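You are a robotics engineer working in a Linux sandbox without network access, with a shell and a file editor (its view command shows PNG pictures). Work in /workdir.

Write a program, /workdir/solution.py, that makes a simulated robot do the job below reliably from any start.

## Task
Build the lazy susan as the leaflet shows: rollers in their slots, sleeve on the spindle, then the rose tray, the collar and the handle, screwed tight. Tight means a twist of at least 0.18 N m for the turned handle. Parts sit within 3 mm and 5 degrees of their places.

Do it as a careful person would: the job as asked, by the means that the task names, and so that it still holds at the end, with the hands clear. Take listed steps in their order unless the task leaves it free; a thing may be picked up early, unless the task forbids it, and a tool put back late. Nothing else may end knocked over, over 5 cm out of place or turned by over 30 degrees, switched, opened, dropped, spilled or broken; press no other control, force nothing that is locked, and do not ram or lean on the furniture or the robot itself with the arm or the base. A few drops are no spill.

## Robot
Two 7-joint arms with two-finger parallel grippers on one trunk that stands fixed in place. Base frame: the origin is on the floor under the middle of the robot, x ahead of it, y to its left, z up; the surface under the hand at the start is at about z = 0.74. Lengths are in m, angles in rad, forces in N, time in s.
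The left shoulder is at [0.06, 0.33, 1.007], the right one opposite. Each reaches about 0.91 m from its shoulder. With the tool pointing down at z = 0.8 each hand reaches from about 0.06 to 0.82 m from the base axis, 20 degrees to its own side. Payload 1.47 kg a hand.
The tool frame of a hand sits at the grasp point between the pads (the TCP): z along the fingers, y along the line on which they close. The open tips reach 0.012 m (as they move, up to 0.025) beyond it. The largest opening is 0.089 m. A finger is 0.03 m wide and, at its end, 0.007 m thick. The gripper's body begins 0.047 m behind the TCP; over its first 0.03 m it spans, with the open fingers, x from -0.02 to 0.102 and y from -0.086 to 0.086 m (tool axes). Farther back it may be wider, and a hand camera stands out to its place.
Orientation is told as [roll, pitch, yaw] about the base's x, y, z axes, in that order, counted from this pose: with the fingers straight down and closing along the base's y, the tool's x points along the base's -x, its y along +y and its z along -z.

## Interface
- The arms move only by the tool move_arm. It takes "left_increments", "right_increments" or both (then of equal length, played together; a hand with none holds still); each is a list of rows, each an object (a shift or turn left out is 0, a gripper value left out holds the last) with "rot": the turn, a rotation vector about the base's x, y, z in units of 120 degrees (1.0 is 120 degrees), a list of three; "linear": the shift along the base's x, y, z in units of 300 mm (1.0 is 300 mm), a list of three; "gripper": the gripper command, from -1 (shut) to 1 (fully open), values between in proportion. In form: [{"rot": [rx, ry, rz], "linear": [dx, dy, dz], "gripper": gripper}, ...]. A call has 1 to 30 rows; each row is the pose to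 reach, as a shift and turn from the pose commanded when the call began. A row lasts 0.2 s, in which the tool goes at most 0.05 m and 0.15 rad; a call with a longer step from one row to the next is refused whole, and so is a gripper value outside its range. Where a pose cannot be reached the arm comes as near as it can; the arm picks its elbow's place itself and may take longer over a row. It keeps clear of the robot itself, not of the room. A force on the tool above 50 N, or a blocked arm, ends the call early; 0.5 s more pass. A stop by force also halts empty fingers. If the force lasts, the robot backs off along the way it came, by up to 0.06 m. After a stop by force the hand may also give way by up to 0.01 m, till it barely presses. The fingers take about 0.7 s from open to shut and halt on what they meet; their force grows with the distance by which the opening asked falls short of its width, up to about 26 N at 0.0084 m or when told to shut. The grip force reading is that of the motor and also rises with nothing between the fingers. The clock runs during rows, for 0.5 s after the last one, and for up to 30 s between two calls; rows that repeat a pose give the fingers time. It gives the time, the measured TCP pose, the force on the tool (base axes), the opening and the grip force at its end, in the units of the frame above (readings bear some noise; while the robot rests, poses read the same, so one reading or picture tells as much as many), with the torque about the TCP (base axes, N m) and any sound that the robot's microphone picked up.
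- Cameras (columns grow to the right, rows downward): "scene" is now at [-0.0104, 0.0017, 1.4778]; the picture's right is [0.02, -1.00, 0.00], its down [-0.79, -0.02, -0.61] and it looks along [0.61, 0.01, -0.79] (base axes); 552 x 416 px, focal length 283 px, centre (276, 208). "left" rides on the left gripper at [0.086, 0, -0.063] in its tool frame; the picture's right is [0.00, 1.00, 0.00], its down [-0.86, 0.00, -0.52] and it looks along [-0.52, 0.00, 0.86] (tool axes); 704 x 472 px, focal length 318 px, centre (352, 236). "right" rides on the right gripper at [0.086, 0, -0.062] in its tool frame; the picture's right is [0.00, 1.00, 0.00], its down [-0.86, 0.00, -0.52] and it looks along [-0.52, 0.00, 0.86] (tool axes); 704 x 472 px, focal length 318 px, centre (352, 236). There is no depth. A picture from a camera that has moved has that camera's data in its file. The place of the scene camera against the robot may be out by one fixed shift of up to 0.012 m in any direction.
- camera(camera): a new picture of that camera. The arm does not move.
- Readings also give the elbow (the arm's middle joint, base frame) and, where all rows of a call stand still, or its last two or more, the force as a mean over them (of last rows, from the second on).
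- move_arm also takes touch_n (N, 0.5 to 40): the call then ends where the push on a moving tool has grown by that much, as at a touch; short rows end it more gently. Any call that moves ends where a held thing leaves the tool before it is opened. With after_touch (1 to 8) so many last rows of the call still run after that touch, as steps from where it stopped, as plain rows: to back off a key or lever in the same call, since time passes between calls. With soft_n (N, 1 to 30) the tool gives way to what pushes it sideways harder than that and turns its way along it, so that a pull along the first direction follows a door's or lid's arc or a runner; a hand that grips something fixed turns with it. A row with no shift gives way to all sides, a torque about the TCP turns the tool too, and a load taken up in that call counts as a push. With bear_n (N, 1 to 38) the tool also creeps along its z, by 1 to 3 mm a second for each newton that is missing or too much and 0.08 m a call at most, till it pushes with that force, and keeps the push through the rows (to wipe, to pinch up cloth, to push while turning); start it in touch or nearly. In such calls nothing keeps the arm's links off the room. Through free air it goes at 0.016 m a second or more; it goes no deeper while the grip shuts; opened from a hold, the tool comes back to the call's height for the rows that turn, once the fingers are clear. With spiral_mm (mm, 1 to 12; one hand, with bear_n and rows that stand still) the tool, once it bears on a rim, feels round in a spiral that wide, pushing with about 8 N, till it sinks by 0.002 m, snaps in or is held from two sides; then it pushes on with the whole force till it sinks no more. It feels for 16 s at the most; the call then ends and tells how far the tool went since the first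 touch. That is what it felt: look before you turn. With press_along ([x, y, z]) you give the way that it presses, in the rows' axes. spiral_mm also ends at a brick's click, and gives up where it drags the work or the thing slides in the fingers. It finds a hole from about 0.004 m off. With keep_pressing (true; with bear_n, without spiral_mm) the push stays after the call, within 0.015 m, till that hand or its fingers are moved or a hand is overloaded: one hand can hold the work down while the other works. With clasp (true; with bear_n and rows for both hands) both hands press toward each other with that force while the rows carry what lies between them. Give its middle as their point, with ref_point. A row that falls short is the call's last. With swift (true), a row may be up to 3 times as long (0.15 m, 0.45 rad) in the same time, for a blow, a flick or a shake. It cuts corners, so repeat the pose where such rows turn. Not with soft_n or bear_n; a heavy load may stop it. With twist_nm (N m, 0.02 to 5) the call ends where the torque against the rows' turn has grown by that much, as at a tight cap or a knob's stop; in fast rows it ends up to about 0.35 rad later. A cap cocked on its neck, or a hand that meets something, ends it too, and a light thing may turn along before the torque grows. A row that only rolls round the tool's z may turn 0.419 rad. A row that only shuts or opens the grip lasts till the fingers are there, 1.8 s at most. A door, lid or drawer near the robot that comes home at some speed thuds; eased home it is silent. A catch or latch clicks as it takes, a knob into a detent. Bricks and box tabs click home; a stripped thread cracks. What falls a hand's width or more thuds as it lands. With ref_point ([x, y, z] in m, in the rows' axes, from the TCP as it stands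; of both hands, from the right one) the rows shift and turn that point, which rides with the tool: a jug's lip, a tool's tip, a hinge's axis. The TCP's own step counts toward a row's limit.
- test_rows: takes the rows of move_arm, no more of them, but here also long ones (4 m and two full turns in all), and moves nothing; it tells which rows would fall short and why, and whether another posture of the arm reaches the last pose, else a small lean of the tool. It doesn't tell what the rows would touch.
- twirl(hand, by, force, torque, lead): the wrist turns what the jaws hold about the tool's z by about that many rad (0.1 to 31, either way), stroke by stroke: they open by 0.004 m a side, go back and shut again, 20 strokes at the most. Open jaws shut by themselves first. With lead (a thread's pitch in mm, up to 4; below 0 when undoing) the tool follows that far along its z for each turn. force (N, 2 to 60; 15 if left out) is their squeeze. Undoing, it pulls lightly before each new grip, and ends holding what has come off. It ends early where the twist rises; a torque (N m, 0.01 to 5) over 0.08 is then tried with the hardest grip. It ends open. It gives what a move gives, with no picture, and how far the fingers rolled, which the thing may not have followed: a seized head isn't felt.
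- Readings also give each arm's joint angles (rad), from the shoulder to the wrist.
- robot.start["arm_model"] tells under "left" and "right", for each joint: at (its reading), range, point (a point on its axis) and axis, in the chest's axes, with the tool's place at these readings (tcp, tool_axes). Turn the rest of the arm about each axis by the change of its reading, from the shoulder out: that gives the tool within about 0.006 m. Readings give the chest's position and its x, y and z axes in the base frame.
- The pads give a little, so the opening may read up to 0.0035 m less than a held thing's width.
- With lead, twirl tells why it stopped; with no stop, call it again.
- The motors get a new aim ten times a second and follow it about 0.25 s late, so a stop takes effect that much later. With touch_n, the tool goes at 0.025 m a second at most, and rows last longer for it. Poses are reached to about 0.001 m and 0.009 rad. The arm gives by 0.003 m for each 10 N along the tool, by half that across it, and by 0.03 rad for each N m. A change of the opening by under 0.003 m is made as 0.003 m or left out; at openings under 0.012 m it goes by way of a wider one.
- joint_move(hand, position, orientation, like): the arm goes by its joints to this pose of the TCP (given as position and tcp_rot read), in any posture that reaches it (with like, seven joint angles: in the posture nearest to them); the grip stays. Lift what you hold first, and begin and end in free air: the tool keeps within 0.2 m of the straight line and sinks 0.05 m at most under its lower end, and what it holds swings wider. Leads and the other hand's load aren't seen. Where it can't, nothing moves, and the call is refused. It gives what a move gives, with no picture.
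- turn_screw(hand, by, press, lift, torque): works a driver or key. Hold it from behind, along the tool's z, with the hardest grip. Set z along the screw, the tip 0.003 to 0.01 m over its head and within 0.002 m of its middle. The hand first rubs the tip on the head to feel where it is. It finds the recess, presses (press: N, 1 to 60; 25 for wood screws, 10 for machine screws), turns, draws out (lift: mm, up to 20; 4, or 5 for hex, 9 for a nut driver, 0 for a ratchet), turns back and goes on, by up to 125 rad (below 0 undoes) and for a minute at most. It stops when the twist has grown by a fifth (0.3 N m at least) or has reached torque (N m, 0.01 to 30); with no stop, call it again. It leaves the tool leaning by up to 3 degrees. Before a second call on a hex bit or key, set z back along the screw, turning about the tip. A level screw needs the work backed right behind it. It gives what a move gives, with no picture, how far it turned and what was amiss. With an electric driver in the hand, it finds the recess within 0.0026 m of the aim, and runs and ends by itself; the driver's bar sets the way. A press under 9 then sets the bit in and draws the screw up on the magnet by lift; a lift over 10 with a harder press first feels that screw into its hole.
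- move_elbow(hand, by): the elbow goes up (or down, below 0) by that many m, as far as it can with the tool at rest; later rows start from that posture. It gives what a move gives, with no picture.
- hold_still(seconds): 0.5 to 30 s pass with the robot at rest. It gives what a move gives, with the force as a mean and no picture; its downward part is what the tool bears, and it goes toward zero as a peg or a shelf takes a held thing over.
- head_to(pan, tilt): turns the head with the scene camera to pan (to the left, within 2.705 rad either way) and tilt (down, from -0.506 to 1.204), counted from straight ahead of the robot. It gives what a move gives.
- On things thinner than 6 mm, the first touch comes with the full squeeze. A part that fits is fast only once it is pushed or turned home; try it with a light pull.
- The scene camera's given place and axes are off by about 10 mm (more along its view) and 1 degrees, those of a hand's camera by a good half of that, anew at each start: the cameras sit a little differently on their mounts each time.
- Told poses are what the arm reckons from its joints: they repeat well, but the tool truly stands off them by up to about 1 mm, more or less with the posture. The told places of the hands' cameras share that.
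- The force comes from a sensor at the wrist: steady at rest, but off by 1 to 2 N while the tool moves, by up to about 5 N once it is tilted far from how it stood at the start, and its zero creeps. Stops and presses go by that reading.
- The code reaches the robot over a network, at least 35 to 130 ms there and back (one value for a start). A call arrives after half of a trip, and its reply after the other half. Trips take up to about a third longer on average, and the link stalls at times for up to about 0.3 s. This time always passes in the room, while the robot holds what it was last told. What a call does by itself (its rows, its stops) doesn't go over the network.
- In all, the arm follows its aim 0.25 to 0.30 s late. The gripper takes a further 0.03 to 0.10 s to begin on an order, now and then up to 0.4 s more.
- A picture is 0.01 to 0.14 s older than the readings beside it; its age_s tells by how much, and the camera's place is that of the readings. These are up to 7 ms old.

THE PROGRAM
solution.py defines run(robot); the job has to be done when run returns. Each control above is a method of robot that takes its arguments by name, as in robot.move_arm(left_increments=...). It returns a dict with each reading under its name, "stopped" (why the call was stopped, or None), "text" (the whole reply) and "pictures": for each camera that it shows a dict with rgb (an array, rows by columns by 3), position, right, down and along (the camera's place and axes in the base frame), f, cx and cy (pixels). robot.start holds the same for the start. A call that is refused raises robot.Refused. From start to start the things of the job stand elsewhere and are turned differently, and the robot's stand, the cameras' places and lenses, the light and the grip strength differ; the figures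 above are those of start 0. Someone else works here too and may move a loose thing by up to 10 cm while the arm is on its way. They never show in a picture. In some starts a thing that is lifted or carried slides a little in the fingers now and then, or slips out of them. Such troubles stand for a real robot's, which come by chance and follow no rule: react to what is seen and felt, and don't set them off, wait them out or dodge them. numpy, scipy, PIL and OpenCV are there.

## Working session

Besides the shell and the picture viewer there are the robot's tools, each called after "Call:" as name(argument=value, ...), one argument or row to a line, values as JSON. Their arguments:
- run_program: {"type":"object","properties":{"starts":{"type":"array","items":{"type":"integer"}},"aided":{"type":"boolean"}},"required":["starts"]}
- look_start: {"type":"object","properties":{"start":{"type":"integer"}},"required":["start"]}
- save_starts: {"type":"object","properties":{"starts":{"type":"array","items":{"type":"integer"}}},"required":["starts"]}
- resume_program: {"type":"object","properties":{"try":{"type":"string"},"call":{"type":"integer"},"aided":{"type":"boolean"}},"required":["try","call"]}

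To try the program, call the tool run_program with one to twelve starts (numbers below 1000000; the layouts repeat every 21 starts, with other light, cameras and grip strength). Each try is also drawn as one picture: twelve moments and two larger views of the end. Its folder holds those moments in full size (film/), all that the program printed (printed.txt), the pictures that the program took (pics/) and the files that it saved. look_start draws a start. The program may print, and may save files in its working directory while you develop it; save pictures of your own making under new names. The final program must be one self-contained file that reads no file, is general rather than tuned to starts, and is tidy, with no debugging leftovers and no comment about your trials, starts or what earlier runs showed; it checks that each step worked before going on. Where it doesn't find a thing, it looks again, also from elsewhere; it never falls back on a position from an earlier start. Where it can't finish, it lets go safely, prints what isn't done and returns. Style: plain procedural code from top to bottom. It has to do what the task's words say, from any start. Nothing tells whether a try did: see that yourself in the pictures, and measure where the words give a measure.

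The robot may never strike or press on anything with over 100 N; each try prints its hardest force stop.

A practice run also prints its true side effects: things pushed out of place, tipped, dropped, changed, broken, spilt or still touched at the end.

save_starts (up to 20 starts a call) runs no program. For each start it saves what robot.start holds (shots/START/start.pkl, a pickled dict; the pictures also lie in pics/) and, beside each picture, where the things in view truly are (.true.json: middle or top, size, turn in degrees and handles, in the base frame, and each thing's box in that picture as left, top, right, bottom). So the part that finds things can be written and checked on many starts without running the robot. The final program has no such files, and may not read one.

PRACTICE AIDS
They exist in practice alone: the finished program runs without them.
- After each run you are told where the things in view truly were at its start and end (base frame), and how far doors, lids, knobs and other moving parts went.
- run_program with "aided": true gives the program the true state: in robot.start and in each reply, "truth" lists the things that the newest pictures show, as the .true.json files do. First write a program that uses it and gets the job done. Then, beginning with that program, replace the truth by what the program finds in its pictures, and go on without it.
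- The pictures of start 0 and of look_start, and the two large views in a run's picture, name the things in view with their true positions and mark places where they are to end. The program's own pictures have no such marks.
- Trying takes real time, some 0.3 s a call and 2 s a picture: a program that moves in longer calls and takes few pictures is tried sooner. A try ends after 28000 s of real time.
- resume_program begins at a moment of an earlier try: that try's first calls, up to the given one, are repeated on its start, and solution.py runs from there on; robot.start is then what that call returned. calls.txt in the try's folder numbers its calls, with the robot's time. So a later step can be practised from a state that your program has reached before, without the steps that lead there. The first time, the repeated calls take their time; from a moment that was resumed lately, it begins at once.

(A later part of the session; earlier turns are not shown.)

View /workdir/v/a.png

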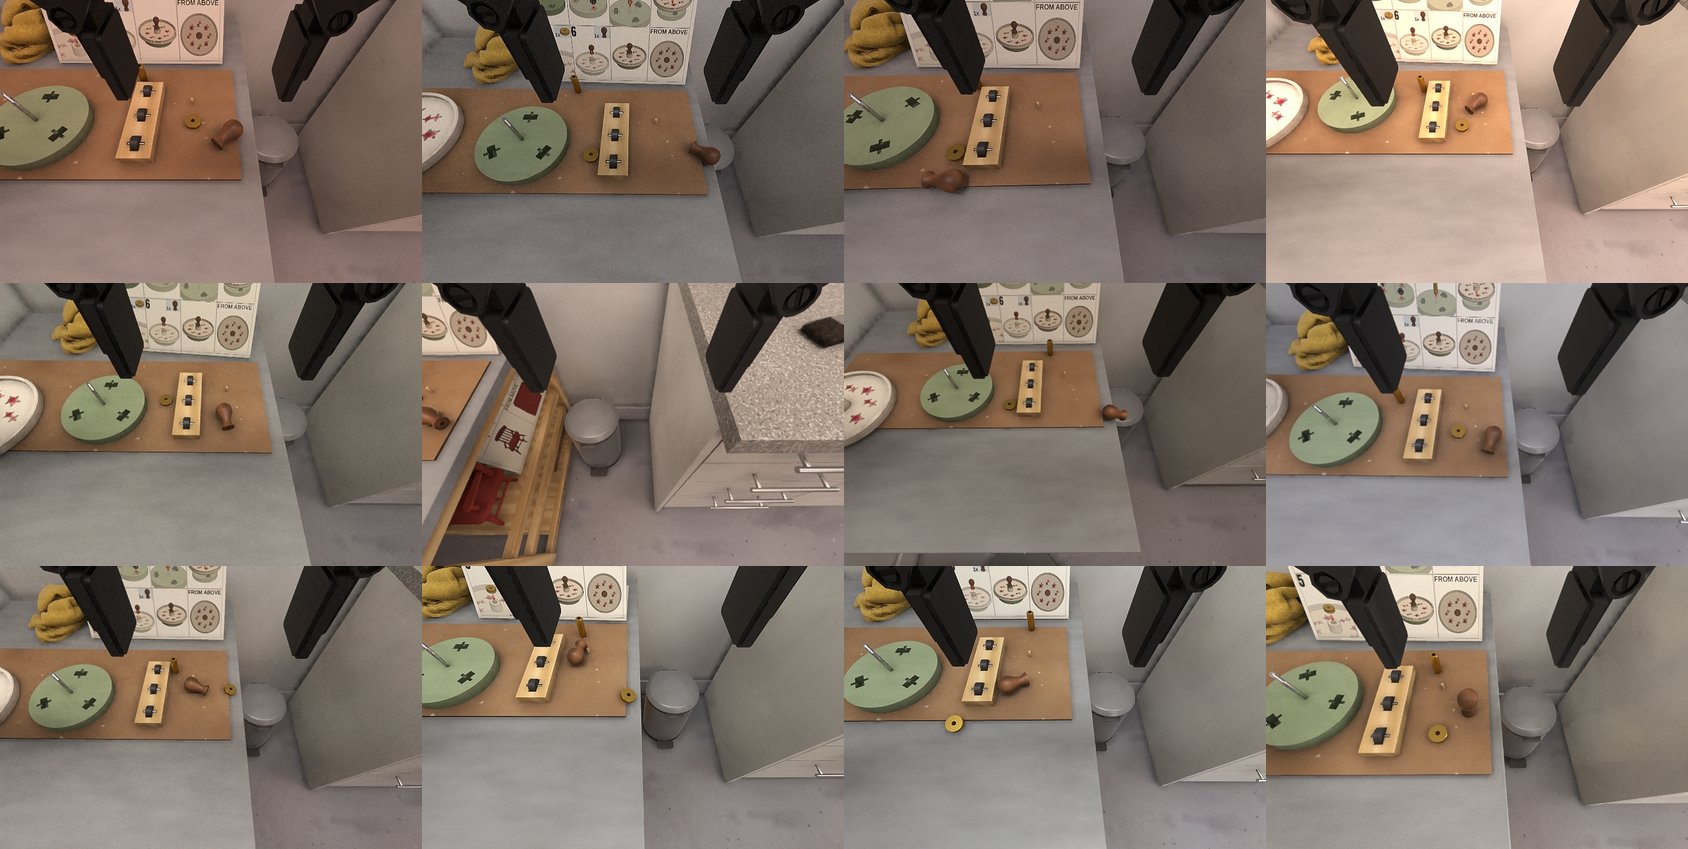

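```bash
cd /workdir; cat > dev/kin0.py <<'EOF'
def rodrigues(a, t):
    K = np.array([[0, -a[2], a[1]], [a[2], 0, -a[0]], [-a[1], a[0], 0]])
    return np.eye(3) + math.sin(t) * K + (1 - math.cos(t)) * K @ K
def fk(start, hand, q):
    m = start['arm_model'][hand]
    R = np.array(start['chest axes']).T; t = np.array(start['chest position'], float)
    pts, axs = [], []
    for a, p, q0, qi in zip(m['axis'], m['point'], m['at'], q):
        a = np.array(a) / np.linalg.norm(a); p = np.array(p)
        pts.append(R @ p + t); axs.append(R @ a)
        Q = rodrigues(a, qi - q0)
        t = R @ (p - Q @ p) + t; R = R @ Q
    return R @ np.array(m['tcp']) + t, R @ np.array(m['tool_axes']).T, np.array(pts), np.array(axs)
EOF
python3 -c "
exec(open('dev/lib0.py').read()); exec(open('dev/kin0.py').read())
np.set_printoptions(precision=4,suppress=True,linewidth=200)
s=pickle.load(open('shots/0/start.pkl','rb'))
for h in ['left','right']:
    p,R,P,A=fk(s,h,np.zeros(7)); print(h,p,'\n',R,'\n',np.c_[P-P[0],A])
for q4 in [2,2.5,2.8,3.0,3.1,3.159]:
    p,R,P,A=fk(s,'left',[0,0,0,q4,0,0,0]); print(q4,np.linalg.norm(P[4]-P[0]))
"
```

```text
left [-0.0413  0.3301  1.8895] 
 [[-1.      0.0006 -0.0001]
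 [-0.0006 -1.      0.0001]
 [-0.0001  0.0001  1.    ]] 
 [[ 0.      0.      0.      0.      0.     -1.    ]
 [-0.      0.      0.     -0.0004  1.      0.    ]
 [-0.      0.      0.293   0.0001 -0.     -1.    ]
 [ 0.0525  0.0001  0.293  -0.0005  1.     -0.    ]
 [-0.025  -0.      0.6356  0.0001 -0.     -1.    ]
 [-0.025  -0.      0.6356 -0.0006  1.     -0.0001]
 [-0.1011 -0.      0.7326  0.0001 -0.0001 -1.    ]]
right [-0.0408 -0.33    1.8894] 
 [[-1.      0.0004  0.    ]
 [-0.0004 -1.     -0.0001]
 [ 0.     -0.0001  1.    ]] 
 [[ 0.      0.      0.      0.      0.      1.    ]
 [ 0.     -0.      0.     -0.0003  1.      0.    ]
 [ 0.      0.      0.293   0.      0.      1.    ]
 [ 0.0526  0.      0.293  -0.0004  1.     -0.    ]
 [-0.0249  0.      0.6355  0.     -0.      1.    ]
 [-0.0249  0.      0.6355 -0.0004  1.      0.    ]
 [-0.101  -0.0001  0.7325  0.     -0.0001  1.    ]]
2 0.4536799312146954
2.5 0.32614708437051804
2.8 0.240318147413226
3.0 0.18103090278703693
3.1 0.15135841491743898
3.159 0.13405524377577546
```

```bash
cd /workdir; cat > dev/lib1.py <<'EOF'
import math, pickle, json, time
import numpy as np
from scipy.spatial.transform import Rotation as Rot
np.set_printoptions(precision=4, suppress=True, linewidth=200)
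R0 = np.diag([-1.0, 1.0, -1.0])
DOWN = np.diag([1.0, -1.0, -1.0])
SH = {'left': np.array([0.06, 0.33, 1.007]), 'right': np.array([0.06, -0.33, 1.007])}
S = {}
LOG = []
def note(r):
    S['r'] = r
    return r
def pose(hand):
    r = S['r']
    return np.array(r[hand + '_position']), Rot.from_euler('xyz', r[hand + '_tcp_rot']).as_matrix() @ R0
def tool(az, tilt=0.0, roll=0.0):
    return Rot.from_euler('ZYX', [az, -tilt, roll]).as_matrix() @ DOWN
def angles(hand):
    p, R = pose(hand)
    az, t, roll = Rot.from_matrix(R @ DOWN).as_euler('ZYX')
    d = p - SH[hand]
    guess = math.atan2(d[1], d[0]) + S['r'][hand + '_joint angles'][6] * (1 if hand == 'left' else -1)
    az += 2 * math.pi * round((guess - az) / 2 / math.pi)
    return np.array([az, -t, roll])
def gcmd(w):
    return float(np.clip(w / 0.089 * 2 - 1, -1, 1))
def go(robot, hand, p=None, az=None, tilt=None, roll=None, w=None, step=0.04, hold=0, **kw):
    p0, Ra = pose(hand)
    a0 = angles(hand)
    a1 = np.array([a if b is None else b for a, b in zip(a0, (az, tilt, roll))])
    p1 = p0 if p is None else np.array(p, float)
    n = max(1, math.ceil(np.linalg.norm(p1 - p0) / step), math.ceil(np.linalg.norm(a1 - a0) / 0.135))
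    path = [(p0 + (p1 - p0) * i / n, tool(*(a0 + (a1 - a0) * i / n))) for i in list(range(1, n + 1)) + [n] * hold]
    pb, Rb = p0, Ra
    while path:
        part, path = path[:20], path[20:]
        rows = []
        for q, R in part:
            row = {'linear': list((q - pb) / 0.3), 'rot': list(Rot.from_matrix(R @ Rb.T).as_rotvec() / math.radians(120))}
            if w is not None: row['gripper'] = gcmd(w)
            rows.append(row)
        r = note(robot.move_arm(**{hand + '_increments': rows}, **kw))
        pb, Rb = part[-1]
        if r['stopped']:
            print('stopped', r['stopped']); break
    extra = [l for l in r['text'].split('\n') if not l.startswith(('left_', 'right_', 'time_s', 'chest', 'head', 'stops so'))]
    if extra: print('   ', extra)
    return r
def snap(robot, cam, tag=''):
    r = robot.camera(camera=cam)
    p = dict(r['pictures'][cam])
    p['tag'] = tag; p['cam'] = cam; p['truth'] = r.get('truth')
    if cam != 'scene':
        p['pose'] = pose(cam); p['opening'] = S['r'][cam + '_opening']; p['q'] = S['r'][cam + '_joint angles']
    LOG.append(p)
    return p
def dump():
    pickle.dump(LOG, open('log.pkl', 'wb'))
def thing(robot, name):
    return [t for t in robot.start['truth'] if name in t['name']]
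def show(hand, tag=''):
    r = S['r']
    print(tag, r['time_s'], r[hand + '_position'], angles(hand).round(3), 'F', r[hand + '_force'], 'T', r[hand + '_torque'], 'w', r[hand + '_opening'], r[hand + '_grip_force'], 'q', r[hand + '_joint angles'], 'E', r[hand + '_elbow'])
def view(robot, hand, target, dist, az, tilt, tag=''):
    R = tool(az, tilt)
    along = R @ np.array([-0.5174, 0, 0.8557])
    p = np.array(target) - along * dist - R @ np.array([0.086, 0, -0.063])
    go(robot, hand, p, az, tilt, 0, hold=2)
    show(hand, tag)
    return snap(robot, hand, tag)
EOF
cat > dev/e2.py <<'EOF'
def run(robot):
    note(robot.start)
    T = {k: np.array(thing(robot, k)[0]['centre']) for k in ['base', 'roller', 'sleeve', 'tray', 'collar', 'handle']}
    B = T['base'].copy(); B[2] = 0.77
    go(robot, 'right', [0.33, -0.36, 1.05], 1.57, 0, 0); show('right', 'park')
    go(robot, 'left', [0.42, 0.15, 1.0], -1.57, 0, 0); show('left', 'turn')
    go(robot, 'left', [0.45, 0.15, 0.92], 0, 0.3, 0); show('left', 'turn')
    for w in (0.089, 0.06, 0.035, 0.014, 0.0):
        go(robot, 'left', w=w, hold=5); snap(robot, 'left', 'fingers')
    go(robot, 'left', w=0.089, hold=3)
    go(robot, 'left', [B[0] - 0.04, B[1], 0.95], 0, 0.3, 0)
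    for az, tilt, d in [(0, 0.5, 0.24), (0, 0.2, 0.22), (-1.57, 0.5, 0.24), (-1.57, 0.0, 0.22), (-2.8, 0.0, 0.22), (0, 0.3, 0.32), (1.3, 0.0, 0.22)]:
        view(robot, 'left', B, d, az, tilt, 'base')
    go(robot, 'left', [B[0] - 0.04, B[1] + 0.1, 0.95], 0, 0.3, 0)
    go(robot, 'left', T['tray'] + [0, -0.03, 0.12], 0.7, 0.3, 0); show('left', 'tray'); snap(robot, 'left', 'tray')
    go(robot, 'left', T['tray'] + [0, 0, 0.08], 0.7, 0.3, 0); show('left', 'tray'); snap(robot, 'left', 'tray')
    go(robot, 'left', T['tray'] + [-0.05, -0.05, 0.15], 0, 0.0, 0); show('left', 'tray'); snap(robot, 'left', 'tray')
    go(robot, 'left', [0.28, 0.25, 1.05], -1.0, 0, 0); show('left', 'park')
    go(robot, 'right', [0.45, -0.1, 0.92], 0, 0.3, 0); show('right', 'turn')
    for w in (0.089, 0.06, 0.035, 0.014, 0.0):
        go(robot, 'right', w=w, hold=5); snap(robot, 'right', 'fingers')
    go(robot, 'right', w=0.089, hold=3)
    go(robot, 'right', [B[0] - 0.06, B[1] - 0.05, 0.95], 0.5, 0.4, 0)
    for az, tilt, d in [(0.5, 0.5, 0.24), (0, 0.5, 0.22), (1.4, 0.5, 0.24), (0.7, 0.8, 0.26), (3.0, -0.1, 0.24)]:
        view(robot, 'right', B, d, az, tilt, 'base')
    go(robot, 'right', [0.5, -0.1, 0.95], 0.5, 0.4, 0)
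    for k in ['roller', 'sleeve', 'collar', 'handle']:
        view(robot, 'right', T[k], 0.2, 0.3, 0.55, k)
    dump()
EOF
cat dev/lib1.py dev/e2.py > solution.py
```

```text
(no output)
```

Call:
run_program(
  starts=[0],
  aided=true,
)

```text
start 0: the program ran to its end; ended at 103 s after 71 calls; force stops 0; side effects: none; picture: runs/004_start0/film.png
truly, at the start (base frame, m): round green base middle [0.626, 0.056, 0.794], turned -90.0 degrees; black roller middle [0.577, -0.144, 0.765], turned -180.0 degrees; black roller middle [0.642, -0.144, 0.765], turned -180.0 degrees; black roller middle [0.707, -0.143, 0.765], turned -180.0 degrees; brass sleeve middle [0.754, -0.124, 0.772], turned 97.0 degrees; rose tray middle [0.603, 0.323, 0.765], turned -168.0 degrees; brass collar middle [0.64, -0.243, 0.75], turned 127.0 degrees; turned handle middle [0.601, -0.312, 0.764], turned 134.0 degrees; lazy susan project board middle [0.661, 0.057, 0.754], turned -90.0 degrees
truly, at the end (base frame, m): round green base middle [0.626, 0.056, 0.794], turned -90.0 degrees; black roller middle [0.577, -0.144, 0.765], turned -180.0 degrees; black roller middle [0.642, -0.144, 0.765], turned -180.0 degrees; black roller middle [0.707, -0.143, 0.765], turned -180.0 degrees; brass sleeve middle [0.754, -0.124, 0.772], turned 97.0 degrees; rose tray middle [0.603, 0.323, 0.765], turned -168.0 degrees; brass collar middle [0.64, -0.243, 0.75], turned 127.0 degrees; turned handle middle [0.601, -0.312, 0.764], turned 134.0 degrees; lazy susan project board middle [0.661, 0.057, 0.754], turned -90.0 degrees; lazy susan leaflet middle [0.927, -0.098, 0.873], turned -90.0 degrees
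0.501  0.   ] F [-0.6, -0.4, 0.1] T [0.06, -0.07, 0.04] w 0.0886 0.1 q [0.806, 0.476, -0.133, 1.766, -0.489, 0.565, 1.072] E [0.19, -0.204, 1.244]
    ["right joints allow a turn about the tool's z of: [4.363, -2.618]", 'hardest press of base, trunk or arm so far: 48 N']
base 81.8 [0.62, 0.0211, 0.9136] [ 1.4    0.499 -0.002] F [-0.8, 0.1, -0.1] T [0.0, -0.11, -0.06] w 0.0886 0.1 q [-0.145, 0.63, 0.75, 1.658, -0.017, 0.689, -0.951] E [0.2669, -0.3239, 1.2211]
    ["right joints allow a turn about the tool's z of: [6.283, -5.934]", 'hardest press of base, trunk or arm so far: 48 N']
base 84.3 [0.5641, 0.0047, 0.9164] [0.702 0.798 0.   ] F [-1.5, -0.5, -0.3] T [0.07, -0.17, -0.07] w 0.0886 0.0 q [0.028, 0.293, 0.62, 2.297, 0.325, -0.202, -0.492] E [0.1848, -0.2961, 1.2752]
    ["right joints allow a turn about the tool's z of: [5.411, -1.222]", 'hardest press of base, trunk or arm so far: 48 N']
base 90.0 [0.5744, 0.063, 0.9072] [ 3.001 -0.099  0.005] F [-0.3, 0.0, -0.2] T [-0.01, -0.05, 0.0] w 0.0886 0.0 q [0.138, 0.771, 0.817, 1.344, -0.66, 1.225, -1.99] E [0.2828, -0.261, 1.192]
    ["right joints allow a turn about the tool's z of: [3.84, -2.967]", 'hardest press of base, trunk or arm so far: 48 N']
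    ["right joints allow a turn about the tool's z of: [4.014, -4.189]", 'hardest press of base, trunk or arm so far: 48 N']
roller 96.3 [0.5373, -0.1554, 0.8666] [0.301 0.542 0.002] F [-0.7, -0.3, -0.1] T [0.04, -0.09, 0.01] w 0.0886 0.1 q [-0.346, 0.113, 0.592, 2.48, -0.744, 0.035, 0.661] E [0.142, -0.328, 1.2928]
    ["right joints allow a turn about the tool's z of: [3.84, -3.84]", 'hardest press of base, trunk or arm so far: 48 N']
sleeve 98.6 [0.7144, -0.137, 0.8726] [ 0.301  0.548 -0.002] F [-1.2, -0.4, -0.2] T [0.06, -0.16, 0.0] w 0.0886 0.1 q [-0.204, 0.611, 0.522, 1.787, -0.728, 0.326, 0.494] E [0.2661, -0.3459, 1.2209]
    ["right joints allow a turn about the tool's z of: [4.014, -3.84]", 'hardest press of base, trunk or arm so far: 48 N']
collar 100.8 [0.5998, -0.2547, 0.8518] [ 0.301  0.551 -0.005] F [-1.0, -0.2, 0.0] T [0.04, -0.12, 0.0] w 0.0886 0.0 q [-0.637, 0.304, 0.661, 2.36, -0.661, 0.017, 0.312] E [0.182, -0.3801, 1.2741]
    ["right joints allow a turn about the tool's z of: [4.014, -3.665]", 'hardest press of base, trunk or arm so far: 48 N']
handle 102.6 [0.5616, -0.3245, 0.8651] [0.299 0.555 0.002] F [-0.8, -0.1, -0.3] T [0.03, -0.12, -0.01] w 0.0886 0.0 q [-1.363, 0.297, 1.236, 2.515, -0.534, 0.035, 0.019] E [0.1289, -0.42, 1.2821]
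```

```bash
cd /workdir; grep -v '^    \["[a-z]* joints allow[^"]*"\]$' runs/004_start0/printed.txt | sed 's/\["[a-z]* joints allow[^"]*", //' | uniq | cut -c1-260 | head -40
```

```text
park 3.0 [0.3294, -0.3606, 1.0507] [ 1.566  0.002 -0.002] F [-0.4, -0.6, 0.0] T [0.09, -0.05, 0.0] w 0.0889 0.1 q [0.606, -0.846, -0.471, 2.395, -0.346, 1.536, -1.274] E [-0.0811, -0.4571, 1.2361]
turn 6.1 [0.42, 0.15, 1.0002] [-1.566 -0.001  0.002] F [0.2, 0.1, 0.0] T [-0.01, 0.03, 0.0] w 0.0889 0.1 q [0.424, -0.246, 0.038, 2.203, 0.007, 1.183, -1.108] E [0.0411, 0.336, 1.3039]
turn 9.2 [0.4503, 0.1495, 0.9194] [-0.004  0.302  0.   ] F [-0.1, -0.2, 0.0] T [0.02, 0.01, 0.0] w 0.0889 0.2 q [0.15, -0.248, 0.325, 2.527, -0.105, 0.583, 0.553] E [0.0339, 0.3169, 1.3029]
base 25.9 [0.5914, 0.0564, 0.9128] [-0.004  0.503 -0.002] F [0.3, 0.2, 0.0] T [-0.03, 0.06, -0.01] w 0.0886 0.0 q [0.257, 0.258, 0.269, 2.042, -0.674, 0.49, 1.04] E [0.1762, 0.2849, 1.2769]
base 27.7 [0.6283, 0.0555, 0.8989] [ 0.002  0.199 -0.003] F [-0.1, -0.1, 0.1] T [0.01, 0.0, 0.0] w 0.0886 0.1 q [0.173, 0.504, 0.365, 1.644, -0.346, 0.869, 0.686] E [0.2379, 0.2799, 1.2401]
stopped stopped in row 13 (left hand): the arm was blocked; the commanded pose is now the measured one
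    'the left forearm leant on something, up to 48 N', 'hardest press of base, trunk or arm so far: 48 N', 'stopped in row 13 (left hand): the arm was blocked; the commanded pose is now the measured one']
base 31.9 [0.6246, 0.0828, 0.9181] [-1.521  0.487  0.019] F [0.0, -0.3, -0.3] T [0.05, 0.02, -0.02] w 0.0886 0.1 q [-0.442, 0.581, 0.873, 1.745, 0.019, 0.798, -1.23] E [0.248, 0.375, 1.2329]
    'hardest press of base, trunk or arm so far: 48 N']
base 33.9 [0.6257, 0.0284, 0.895] [-1.564 -0.002  0.002] F [0.0, 0.0, 0.1] T [0.0, 0.02, 0.0] w 0.0886 0.1 q [0.103, 0.731, 0.578, 1.314, -0.403, 1.211, -0.859] E [0.2839, 0.278, 1.1959]
    'hardest press of base, trunk or arm so far: 48 N']
base 37.0 [0.6002, 0.0461, 0.8961] [-2.807  0.005  0.   ] F [0.1, -0.2, 0.1] T [0.02, 0.02, 0.0] w 0.0886 0.1 q [-0.106, 0.695, 0.81, 1.487, -0.518, 1.189, -2.023] E [0.2781, 0.3151, 1.2091]
    'hardest press of base, trunk or arm so far: 48 N']
base 43.1 [0.6399, 0.0563, 0.9948] [-0.002  0.297 -0.003] F [0.2, 0.0, 0.0] T [0.0, 0.04, 0.0] w 0.0886 0.1 q [0.213, 0.389, 0.328, 1.555, -0.318, 0.972, 0.648] E [0.2101, 0.28, 1.2589]
    'hardest press of base, trunk or arm so far: 48 N']
base 46.3 [0.6334, 0.0827, 0.8949] [ 1.303  0.002 -0.   ] F [0.2, 0.0, 0.3] T [-0.01, 0.03, 0.0] w 0.0886 0.1 q [0.314, 0.592, 0.126, 1.435, -0.079, 1.121, 1.756] E [0.2549, 0.2599, 1.2212]
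    'hardest press of base, trunk or arm so far: 48 N']
tray 51.3 [0.6033, 0.2932, 0.8848] [ 0.704  0.293 -0.005] F [0.2, 0.1, 0.5] T [-0.03, 0.05, 0.01] w 0.0886 0.1 q [0.038, 0.222, 0.091, 2.079, -0.375, 0.672, 1.103] E [0.1748, 0.321, 1.281]
    'hardest press of base, trunk or arm so far: 48 N']
tray 52.5 [0.603, 0.3224, 0.8449] [0.702 0.298 0.002] F [0.4, 0.1, 0.6] T [-0.05, 0.08, 0.01] w 0.0886 0.0 q [0.01, 0.286, 0.051, 2.122, -0.424, 0.557, 1.101] E [0.1928, 0.3259, 1.2732]
    'hardest press of base, trunk or arm so far: 48 N']
tray 54.5 [0.5528, 0.2725, 0.9161] [-0.008  0.005  0.002] F [0.1, 0.1, 0.2] T [-0.02, 0.02, 0.0] w 0.0886 0.1 q [-0.126, 0.14, 0.251, 2.03, -0.045, 0.97, 0.143] E [0.1521, 0.3279, 1.2899]
    'hardest press of base, trunk or arm so far: 48 N']
park 56.9 [0.2798, 0.2506, 1.0492] [-0.993  0.002  0.002] F [0.1, -0.2, 0.5] T [0.03, 0.02, 0.0] w 0.0886 0.0 q [0.101, -0.88, 0.154, 2.489, 0.119, 1.525, -0.799] E [-0.1331, 0.3419, 1.234]
    'hardest press of base, trunk or arm so far: 48 N']
turn 60.1 [0.4496, -0.0998, 0.9193] [-0.002  0.298  0.004] F [-0.4, -0.5, -0.2] T [0.08, -0.07, 0.03] w 0.0889 0.0 q [0.415, -0.15, 0.166, 2.433, -0.236, 0.616, 0.761] E [0.0631, -0.319, 1.304]
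    'hardest press of base, trunk or arm so far: 48 N']
base 76.5 [0.5946, 0.0388, 0.9133] [ 0.499  0.506 -0.005] F [-1.0, -0.4, 0.0] T [0.06, -0.12, -0.01] w 0.0886 0.1 q [0.471, 0.379, 0.143, 1.911, -0.288, 0.365, 0.335] E [0.1959, -0.2521, 1.26]
    'hardest press of base, trunk or arm so far: 48 N']
base 78.5 [0.5908, 0.0562, 0.8931] [-0.     0.501  0.   ] F [-0.6, -0.4, 0.1] T [0.06, -0.07, 0.04] w 0.0886 0.1 q [0.806, 0.476, -0.133, 1.766, -0.489, 0.565, 1.072] E [0.19, -0.204, 1.244]
    'hardest press of base, trunk or arm so far: 48 N']
base 81.8 [0.62, 0.0211, 0.9136] [ 1.4    0.499 -0.002] F [-0.8, 0.1, -0.1] T [0.0, -0.11, -0.06] w 0.0886 0.1 q [-0.145, 0.63, 0.75, 1.658, -0.017, 0.689, -0.951] E [0.2669, -0.3239, 1.2211]
    'hardest press of base, trunk or arm so far: 48 N']
base 84.3 [0.5641, 0.0047, 0.9164] [0.702 0.798 0.   ] F [-1.5, -0.5, -0.3] T [0.07, -0.17, -0.07] w 0.0886 0.0 q [0.028, 0.293, 0.62, 2.297, 0.325, -0.202, -0.492] E [0.1848, -0.2961, 1.2752]
    'hardest press of base, trunk or arm so far: 48 N']
base 90.0 [0.5744, 0.063, 0.9072] [ 3.001 -0.099  0.005] F [-0.3, 0.0, -0.2] T [-0.01, -0.05, 0.0] w 0.0886 0.0 q [0.138, 0.771, 0.817, 1.344, -0.66, 1.225, -1.99] E [0.2828, -0.261, 1.192]
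    'hardest press of base, trunk or arm so far: 48 N']
roller 96.3 [0.5373, -0.1554, 0.8666] [0.301 0.542 0.002] F [-0.7, -0.3, -0.1] T [0.04, -0.09, 0.01] w 0.0886 0.1 q [-0.346, 0.113, 0.592, 2.48, -0.744, 0.035, 0.661] E [0.142, -0.328, 1.2928]
    'hardest press of base, trunk or arm so far: 48 N']
sleeve 98.6 [0.7144, -0.137, 0.8726] [ 0.301  0.548 -0.002] F [-1.2, -0.4, -0.2] T [0.06, -0.16, 0.0] w 0.0886 0.1 q [-0.204, 0.611, 0.522, 1.787, -0.728, 0.326, 0.494] E [0.2661, -0.3459, 1.2209]
```

View /workdir/runs/004_start0/film.png

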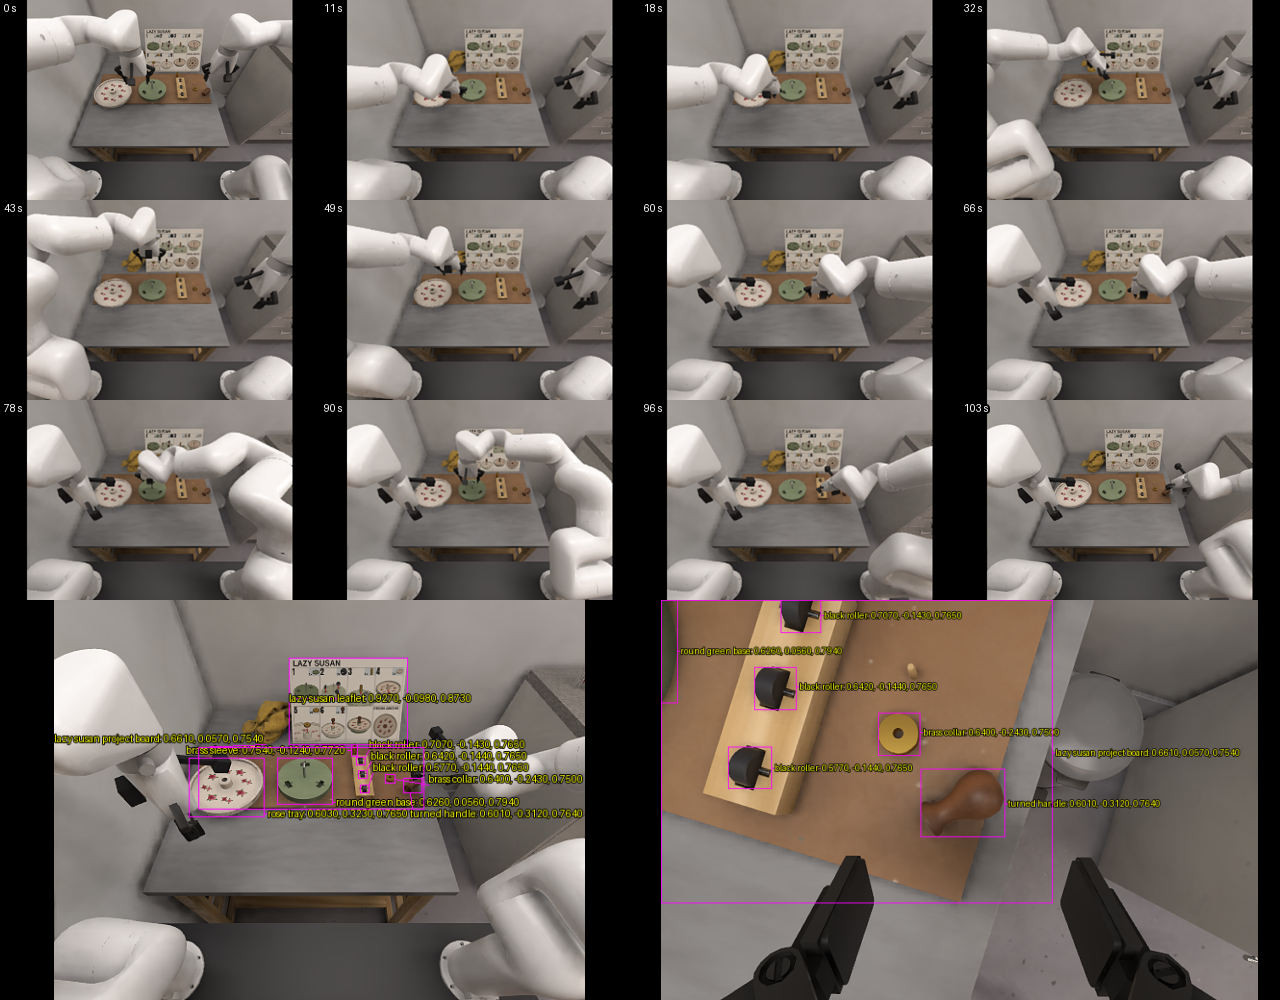

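```bash
cd /workdir; cat > dev/iktest.py <<'EOF'
exec(open('dev/lib1.py').read()); exec(open('dev/kin0.py').read())
import re
s=pickle.load(open('shots/0/start.pkl','rb'))
rows=[]
for l in open('runs/004_start0/printed.txt'):
    m=re.match(r'(\w+) ([\d.]+) (\[.*?\]) \[(.*?)\] F .* q (\[.*?\]) E (\[.*?\])',l)
    if m: rows.append((m[1],np.array(eval(m[3])),np.array([float(x) for x in m[4].split()]),np.array(eval(m[5])),np.array(eval(m[6]))))
def step(hand,q,p,R,k=0):
    for _ in range(4):
        pp,RR,P,A=fk(s,hand,q)
        J=np.vstack([np.cross(A,pp-P).T,A.T])
        e=np.r_[p-pp,Rot.from_matrix(R@RR.T).as_rotvec()]
        q=q+J.T@np.linalg.solve(J@J.T+1e-5*np.eye(6),e)
    return q
prev={}
for tag,p,a,q,E in rows:
    hand='left' if np.linalg.norm(fk(s,'left',q)[0]-p)<0.02 else 'right'
    pp,RR,P,A=fk(s,hand,q)
    u=(P[4]-P[0]);d=np.linalg.norm(u);u/=d
    up=np.array([0,0,1])-u[2]*u;up/=np.linalg.norm(up);lf=np.cross(up,u)
    sw=math.atan2((P[3]-P[0])@lf,(P[3]-P[0])@up)
    out=''
    if hand in prev:
        p0,a0,q0=prev[hand];qq=q0
        for t in np.linspace(0,1,30)[1:]: qq=step(hand,qq,p0+(p-p0)*t,tool(*(a0+(a-a0)*t)))
        out=fk(s,hand,qq)[2][3]-E
    prev[hand]=(p,a,q)
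    print(hand,tag,a,'E',E,'W',P[4].round(3),'d %.3f sw %.2f'%(d,sw),'pred err',out)
EOF
python3 dev/iktest.py
```

```text
right park [ 1.566  0.002 -0.002] E [-0.0811 -0.4571  1.2361] W [ 0.257 -0.382  1.298] d 0.355 sw -0.63 pred err 
left turn [-1.566 -0.001  0.002] E [0.0411 0.336  1.3039] W [0.351 0.183 1.247] d 0.405 sw -0.01 pred err 
left turn [-0.004  0.302  0.   ] E [0.0339 0.3169 1.3029] W [0.316 0.19  1.136] d 0.319 sw -0.09 pred err [0.0003 0.0006 0.0005]
left base [-0.004  0.503 -0.002] E [0.1762 0.2849 1.2769] W [0.439 0.123 1.11 ] d 0.444 sw 0.07 pred err [ 0.003   0.0054 -0.    ]
left base [ 0.002  0.199 -0.003] E [0.2379 0.2799 1.2401] W [0.522 0.105 1.129] d 0.528 sw 0.18 pred err [ 0.001   0.0006 -0.0004]
left base [-1.521  0.487  0.019] E [0.248  0.375  1.2329] W [0.542 0.216 1.124] d 0.509 sw 0.45 pred err [ 0.0059  0.0154 -0.0083]
left base [-1.564 -0.002  0.002] E [0.2839 0.278  1.1959] W [0.568 0.078 1.142] d 0.583 sw 0.38 pred err [ 0.0005  0.0003 -0.0004]
left base [-2.807  0.005  0.   ] E [0.2781 0.3151 1.2091] W [0.548 0.1   1.142] d 0.556 sw 0.50 pred err [ 0.0011  0.002  -0.0011]
left base [-0.002  0.297 -0.003] E [0.2101 0.28   1.2589] W [0.51  0.103 1.214] d 0.544 sw 0.13 pred err [0.0001 0.0006 0.0003]
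left base [ 1.303  0.002 -0.   ] E [0.2549 0.2599 1.2212] W [0.565 0.116 1.141] d 0.565 sw 0.07 pred err [ 0.0004  0.0014 -0.0004]
left tray [ 0.704  0.293 -0.005] E [0.1748 0.321  1.281 ] W [0.479 0.279 1.111] d 0.435 sw 0.02 pred err [-0.     -0.0027  0.0004]
left tray [0.702 0.298 0.002] E [0.1928 0.3259 1.2732] W [0.479 0.306 1.071] d 0.425 sw 0.01 pred err [0.0001 0.0003 0.0002]
left tray [-0.008  0.005  0.002] E [0.1521 0.3279 1.2899] W [0.476 0.284 1.162] d 0.447 sw 0.04 pred err [0.0002 0.0008 0.0002]
left park [-0.993  0.002  0.002] E [-0.1331  0.3419  1.234 ] W [0.205 0.266 1.296] d 0.329 sw -0.25 pred err [0.0014 0.0043 0.0003]
right turn [-0.002  0.298  0.004] E [ 0.0631 -0.319   1.304 ] W [ 0.325 -0.153  1.139] d 0.345 sw 0.03 pred err [ 0.0009 -0.0011  0.0006]
right base [ 0.499  0.506 -0.005] E [ 0.1959 -0.2521  1.26  ] W [ 0.446 -0.069  1.094] d 0.474 sw -0.05 pred err [ 0.0048 -0.0065 -0.0003]
right base [-0.     0.501  0.   ] E [ 0.19  -0.204  1.244] W [ 0.441 -0.01   1.093] d 0.504 sw 0.06 pred err [ 0.     -0.0005 -0.0002]
right base [ 1.4    0.499 -0.002] E [ 0.2669 -0.3239  1.2211] W [ 0.532 -0.123  1.11 ] d 0.526 sw -0.42 pred err [ 0.0004 -0.0011 -0.0003]
left base [0.702 0.798 0.   ] E [ 0.1848 -0.2961  1.2752] W [0.37  0.112 1.041] d 0.381 sw 0.17 pred err [-0.1296  0.3663 -0.1231]
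right base [ 3.001 -0.099  0.005] E [ 0.2828 -0.261   1.192 ] W [0.51  0.004 1.151] d 0.578 sw -0.55 pred err [-0.003   0.0027  0.0028]
right roller [0.301 0.542 0.002] E [ 0.142  -0.328   1.2928] W [ 0.38  -0.253  1.047] d 0.332 sw -0.06 pred err [-0.0067  0.0149  0.0019]
right sleeve [ 0.301  0.548 -0.002] E [ 0.2661 -0.3459  1.2209] W [ 0.547 -0.225  1.048] d 0.500 sw -0.29 pred err [ 0.001  -0.003  -0.0007]
right collar [ 0.301  0.551 -0.005] E [ 0.182  -0.3801  1.2741] W [ 0.424 -0.332  1.024] d 0.364 sw -0.19 pred err [ 0.     -0.0011 -0.0003]
right handle [0.299 0.555 0.002] E [ 0.1289 -0.42    1.2821] W [ 0.377 -0.383  1.035] d 0.322 sw -0.28 pred err [ 0.0006 -0.0019 -0.0005]
```

```bash
cd /workdir; python3 -c "
import pickle,numpy as np
from PIL import Image
L=pickle.load(open('runs/004_start0/log.pkl','rb'))
print([(i,p['cam'],p['tag'],p['opening']) for i,p in enumerate(L)])
idx=[0,2,4,5,12,13,25,26,28]
W=Image.new('RGB',(3*600,3*402))
for k,i in enumerate(idx): W.paste(Image.fromarray(L[i]['rgb']).resize((600,402),Image.LANCZOS),((k%3)*600,(k//3)*402))
W.save('v/a.png')
print([t for p in L for t in p['truth'] if 'leaflet' in t['name']][:1])
"
```

```text
[(0, 'left', 'fingers', 0.0889), (1, 'left', 'fingers', 0.0598), (2, 'left', 'fingers', 0.0347), (3, 'left', 'fingers', 0.014), (4, 'left', 'fingers', 0.0), (5, 'left', 'base', 0.0886), (6, 'left', 'base', 0.0886), (7, 'left', 'base', 0.0886), (8, 'left', 'base', 0.0886), (9, 'left', 'base', 0.0886), (10, 'left', 'base', 0.0886), (11, 'left', 'base', 0.0886), (12, 'left', 'tray', 0.0886), (13, 'left', 'tray', 0.0886), (14, 'left', 'tray', 0.0886), (15, 'right', 'fingers', 0.0889), (16, 'right', 'fingers', 0.0598), (17, 'right', 'fingers', 0.0347), (18, 'right', 'fingers', 0.014), (19, 'right', 'fingers', 0.0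), (20, 'right', 'base', 0.0886), (21, 'right', 'base', 0.0886), (22, 'right', 'base', 0.0886), (23, 'right', 'base', 0.0886), (24, 'right', 'base', 0.0886), (25, 'right', 'roller', 0.0886), (26, 'right', 'sleeve', 0.0886), (27, 'right', 'collar', 0.0886), (28, 'right', 'handle', 0.0886)]
[{'name': 'lazy susan leaflet', 'centre': [0.927, -0.098, 0.873], 'size': [0.42, 0.193, 0.265], 'yaw': -90.0, 'tilt': 0, 'foot_top_z': [0.74, 1.005]}]
```

View /workdir/v/a.png

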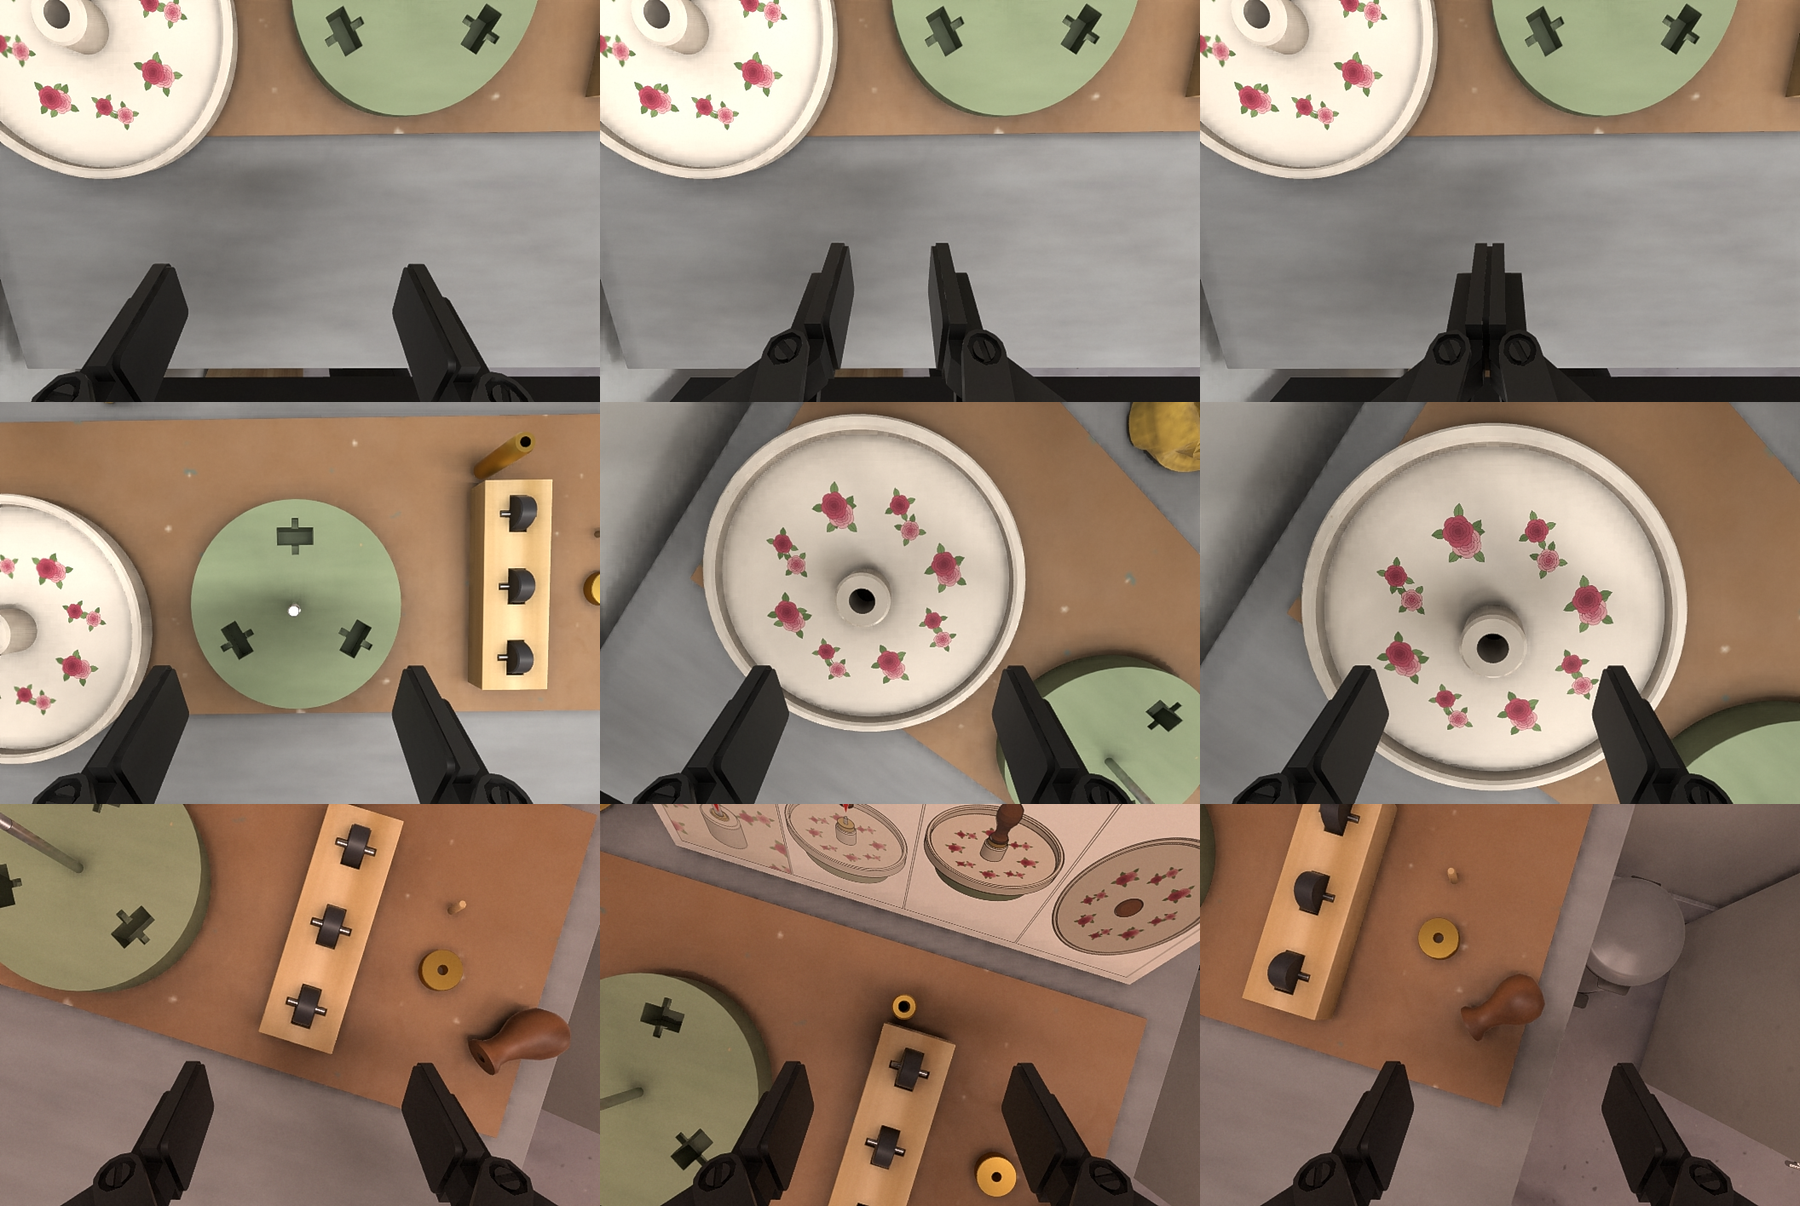

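```bash
cd /workdir; sed -i "s/    if extra: print('   ', extra)/    extra = [l for l in extra if 'joints allow' not in l and 'hardest' not in l]\n    if extra: print('   ', extra)/" dev/lib1.py
cat > dev/e3.py <<'EOF'
def up(robot, hand):
    note(robot.move_elbow(hand=hand, by=0.1))
def run(robot):
    note(robot.start)
    T = {k: np.array((thing(robot, k) or thing(robot, 'roller'))[0]['centre']) for k in ['base', 'roller', 'sleeve', 'tray', 'collar', 'handle']}
    B = T['base'].copy(); B[2] = 0.77
    go(robot, 'right', [0.33, -0.36, 1.05], 0.5, 0, 0); up(robot, 'right')
    go(robot, 'left', [0.42, 0.15, 1.0], -1.57, 0, 0); up(robot, 'left')
    go(robot, 'left', [B[0] - 0.2, B[1], 0.88], 0, 0.1, 0)
    for w in (0.089, 0.06, 0.035, 0.014, 0.0):
        go(robot, 'left', w=w, hold=5); snap(robot, 'left', 'fingers')
    go(robot, 'left', w=0.089, hold=3)
    go(robot, 'left', [B[0] - 0.04, B[1], 0.93], 0, 0.2, 0)
    for az, tilt, d in [(0, 0.5, 0.24), (0, 0.1, 0.20), (1.3, 0.0, 0.22), (0, 0.3, 0.32), (-1.3, 0.0, 0.22), (-2.8, 0.0, 0.22)]:
        view(robot, 'left', B, d, az, tilt, 'base'); up(robot, 'left')
    go(robot, 'left', [B[0] - 0.04, B[1] + 0.1, 0.95], 0, 0.1, 0); up(robot, 'left')
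    go(robot, 'left', T['tray'] + [0, -0.03, 0.12], 0.7, 0.3, 0); show('left', 'tray'); snap(robot, 'left', 'tray')
    go(robot, 'left', T['tray'] + [0, 0, 0.06], 0.7, 0.3, 0); show('left', 'tray'); snap(robot, 'left', 'tray')
    go(robot, 'left', T['tray'] + [-0.05, -0.05, 0.15], 0, 0.0, 0); show('left', 'tray'); snap(robot, 'left', 'tray'); up(robot, 'left')
    go(robot, 'left', [0.30, 0.30, 1.05], -1.0, 0, 0); show('left', 'park')
    go(robot, 'right', [B[0] - 0.2, B[1] - 0.15, 0.88], 0, 0.1, 0); show('right', 'turn')
    for w in (0.089, 0.06, 0.035, 0.014, 0.0):
        go(robot, 'right', w=w, hold=5); snap(robot, 'right', 'fingers')
    go(robot, 'right', w=0.089, hold=3)
    go(robot, 'right', [B[0] - 0.06, B[1] - 0.05, 0.95], 0.5, 0.4, 0)
    for az, tilt, d in [(0.5, 0.5, 0.24), (0, 0.5, 0.22), (-0.8, 0.1, 0.22), (1.4, 0.5, 0.24), (0.7, 0.8, 0.26), (3.0, -0.1, 0.24)]:
        view(robot, 'right', B + [-0.02, -0.03, 0], d, az, tilt, 'base')
    go(robot, 'right', [0.5, -0.1, 0.95], 0.5, 0.4, 0); up(robot, 'right')
    for k in ['roller', 'sleeve', 'collar', 'handle']:
        view(robot, 'right', T[k], 0.2, 0.3, 0.55, k)
        view(robot, 'right', T[k] + [0, 0, 0.01], 0.185, 0.3, 0.25, k)
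    dump()
EOF
cat dev/lib1.py dev/e3.py > solution.py
```

```text
(no output)
```

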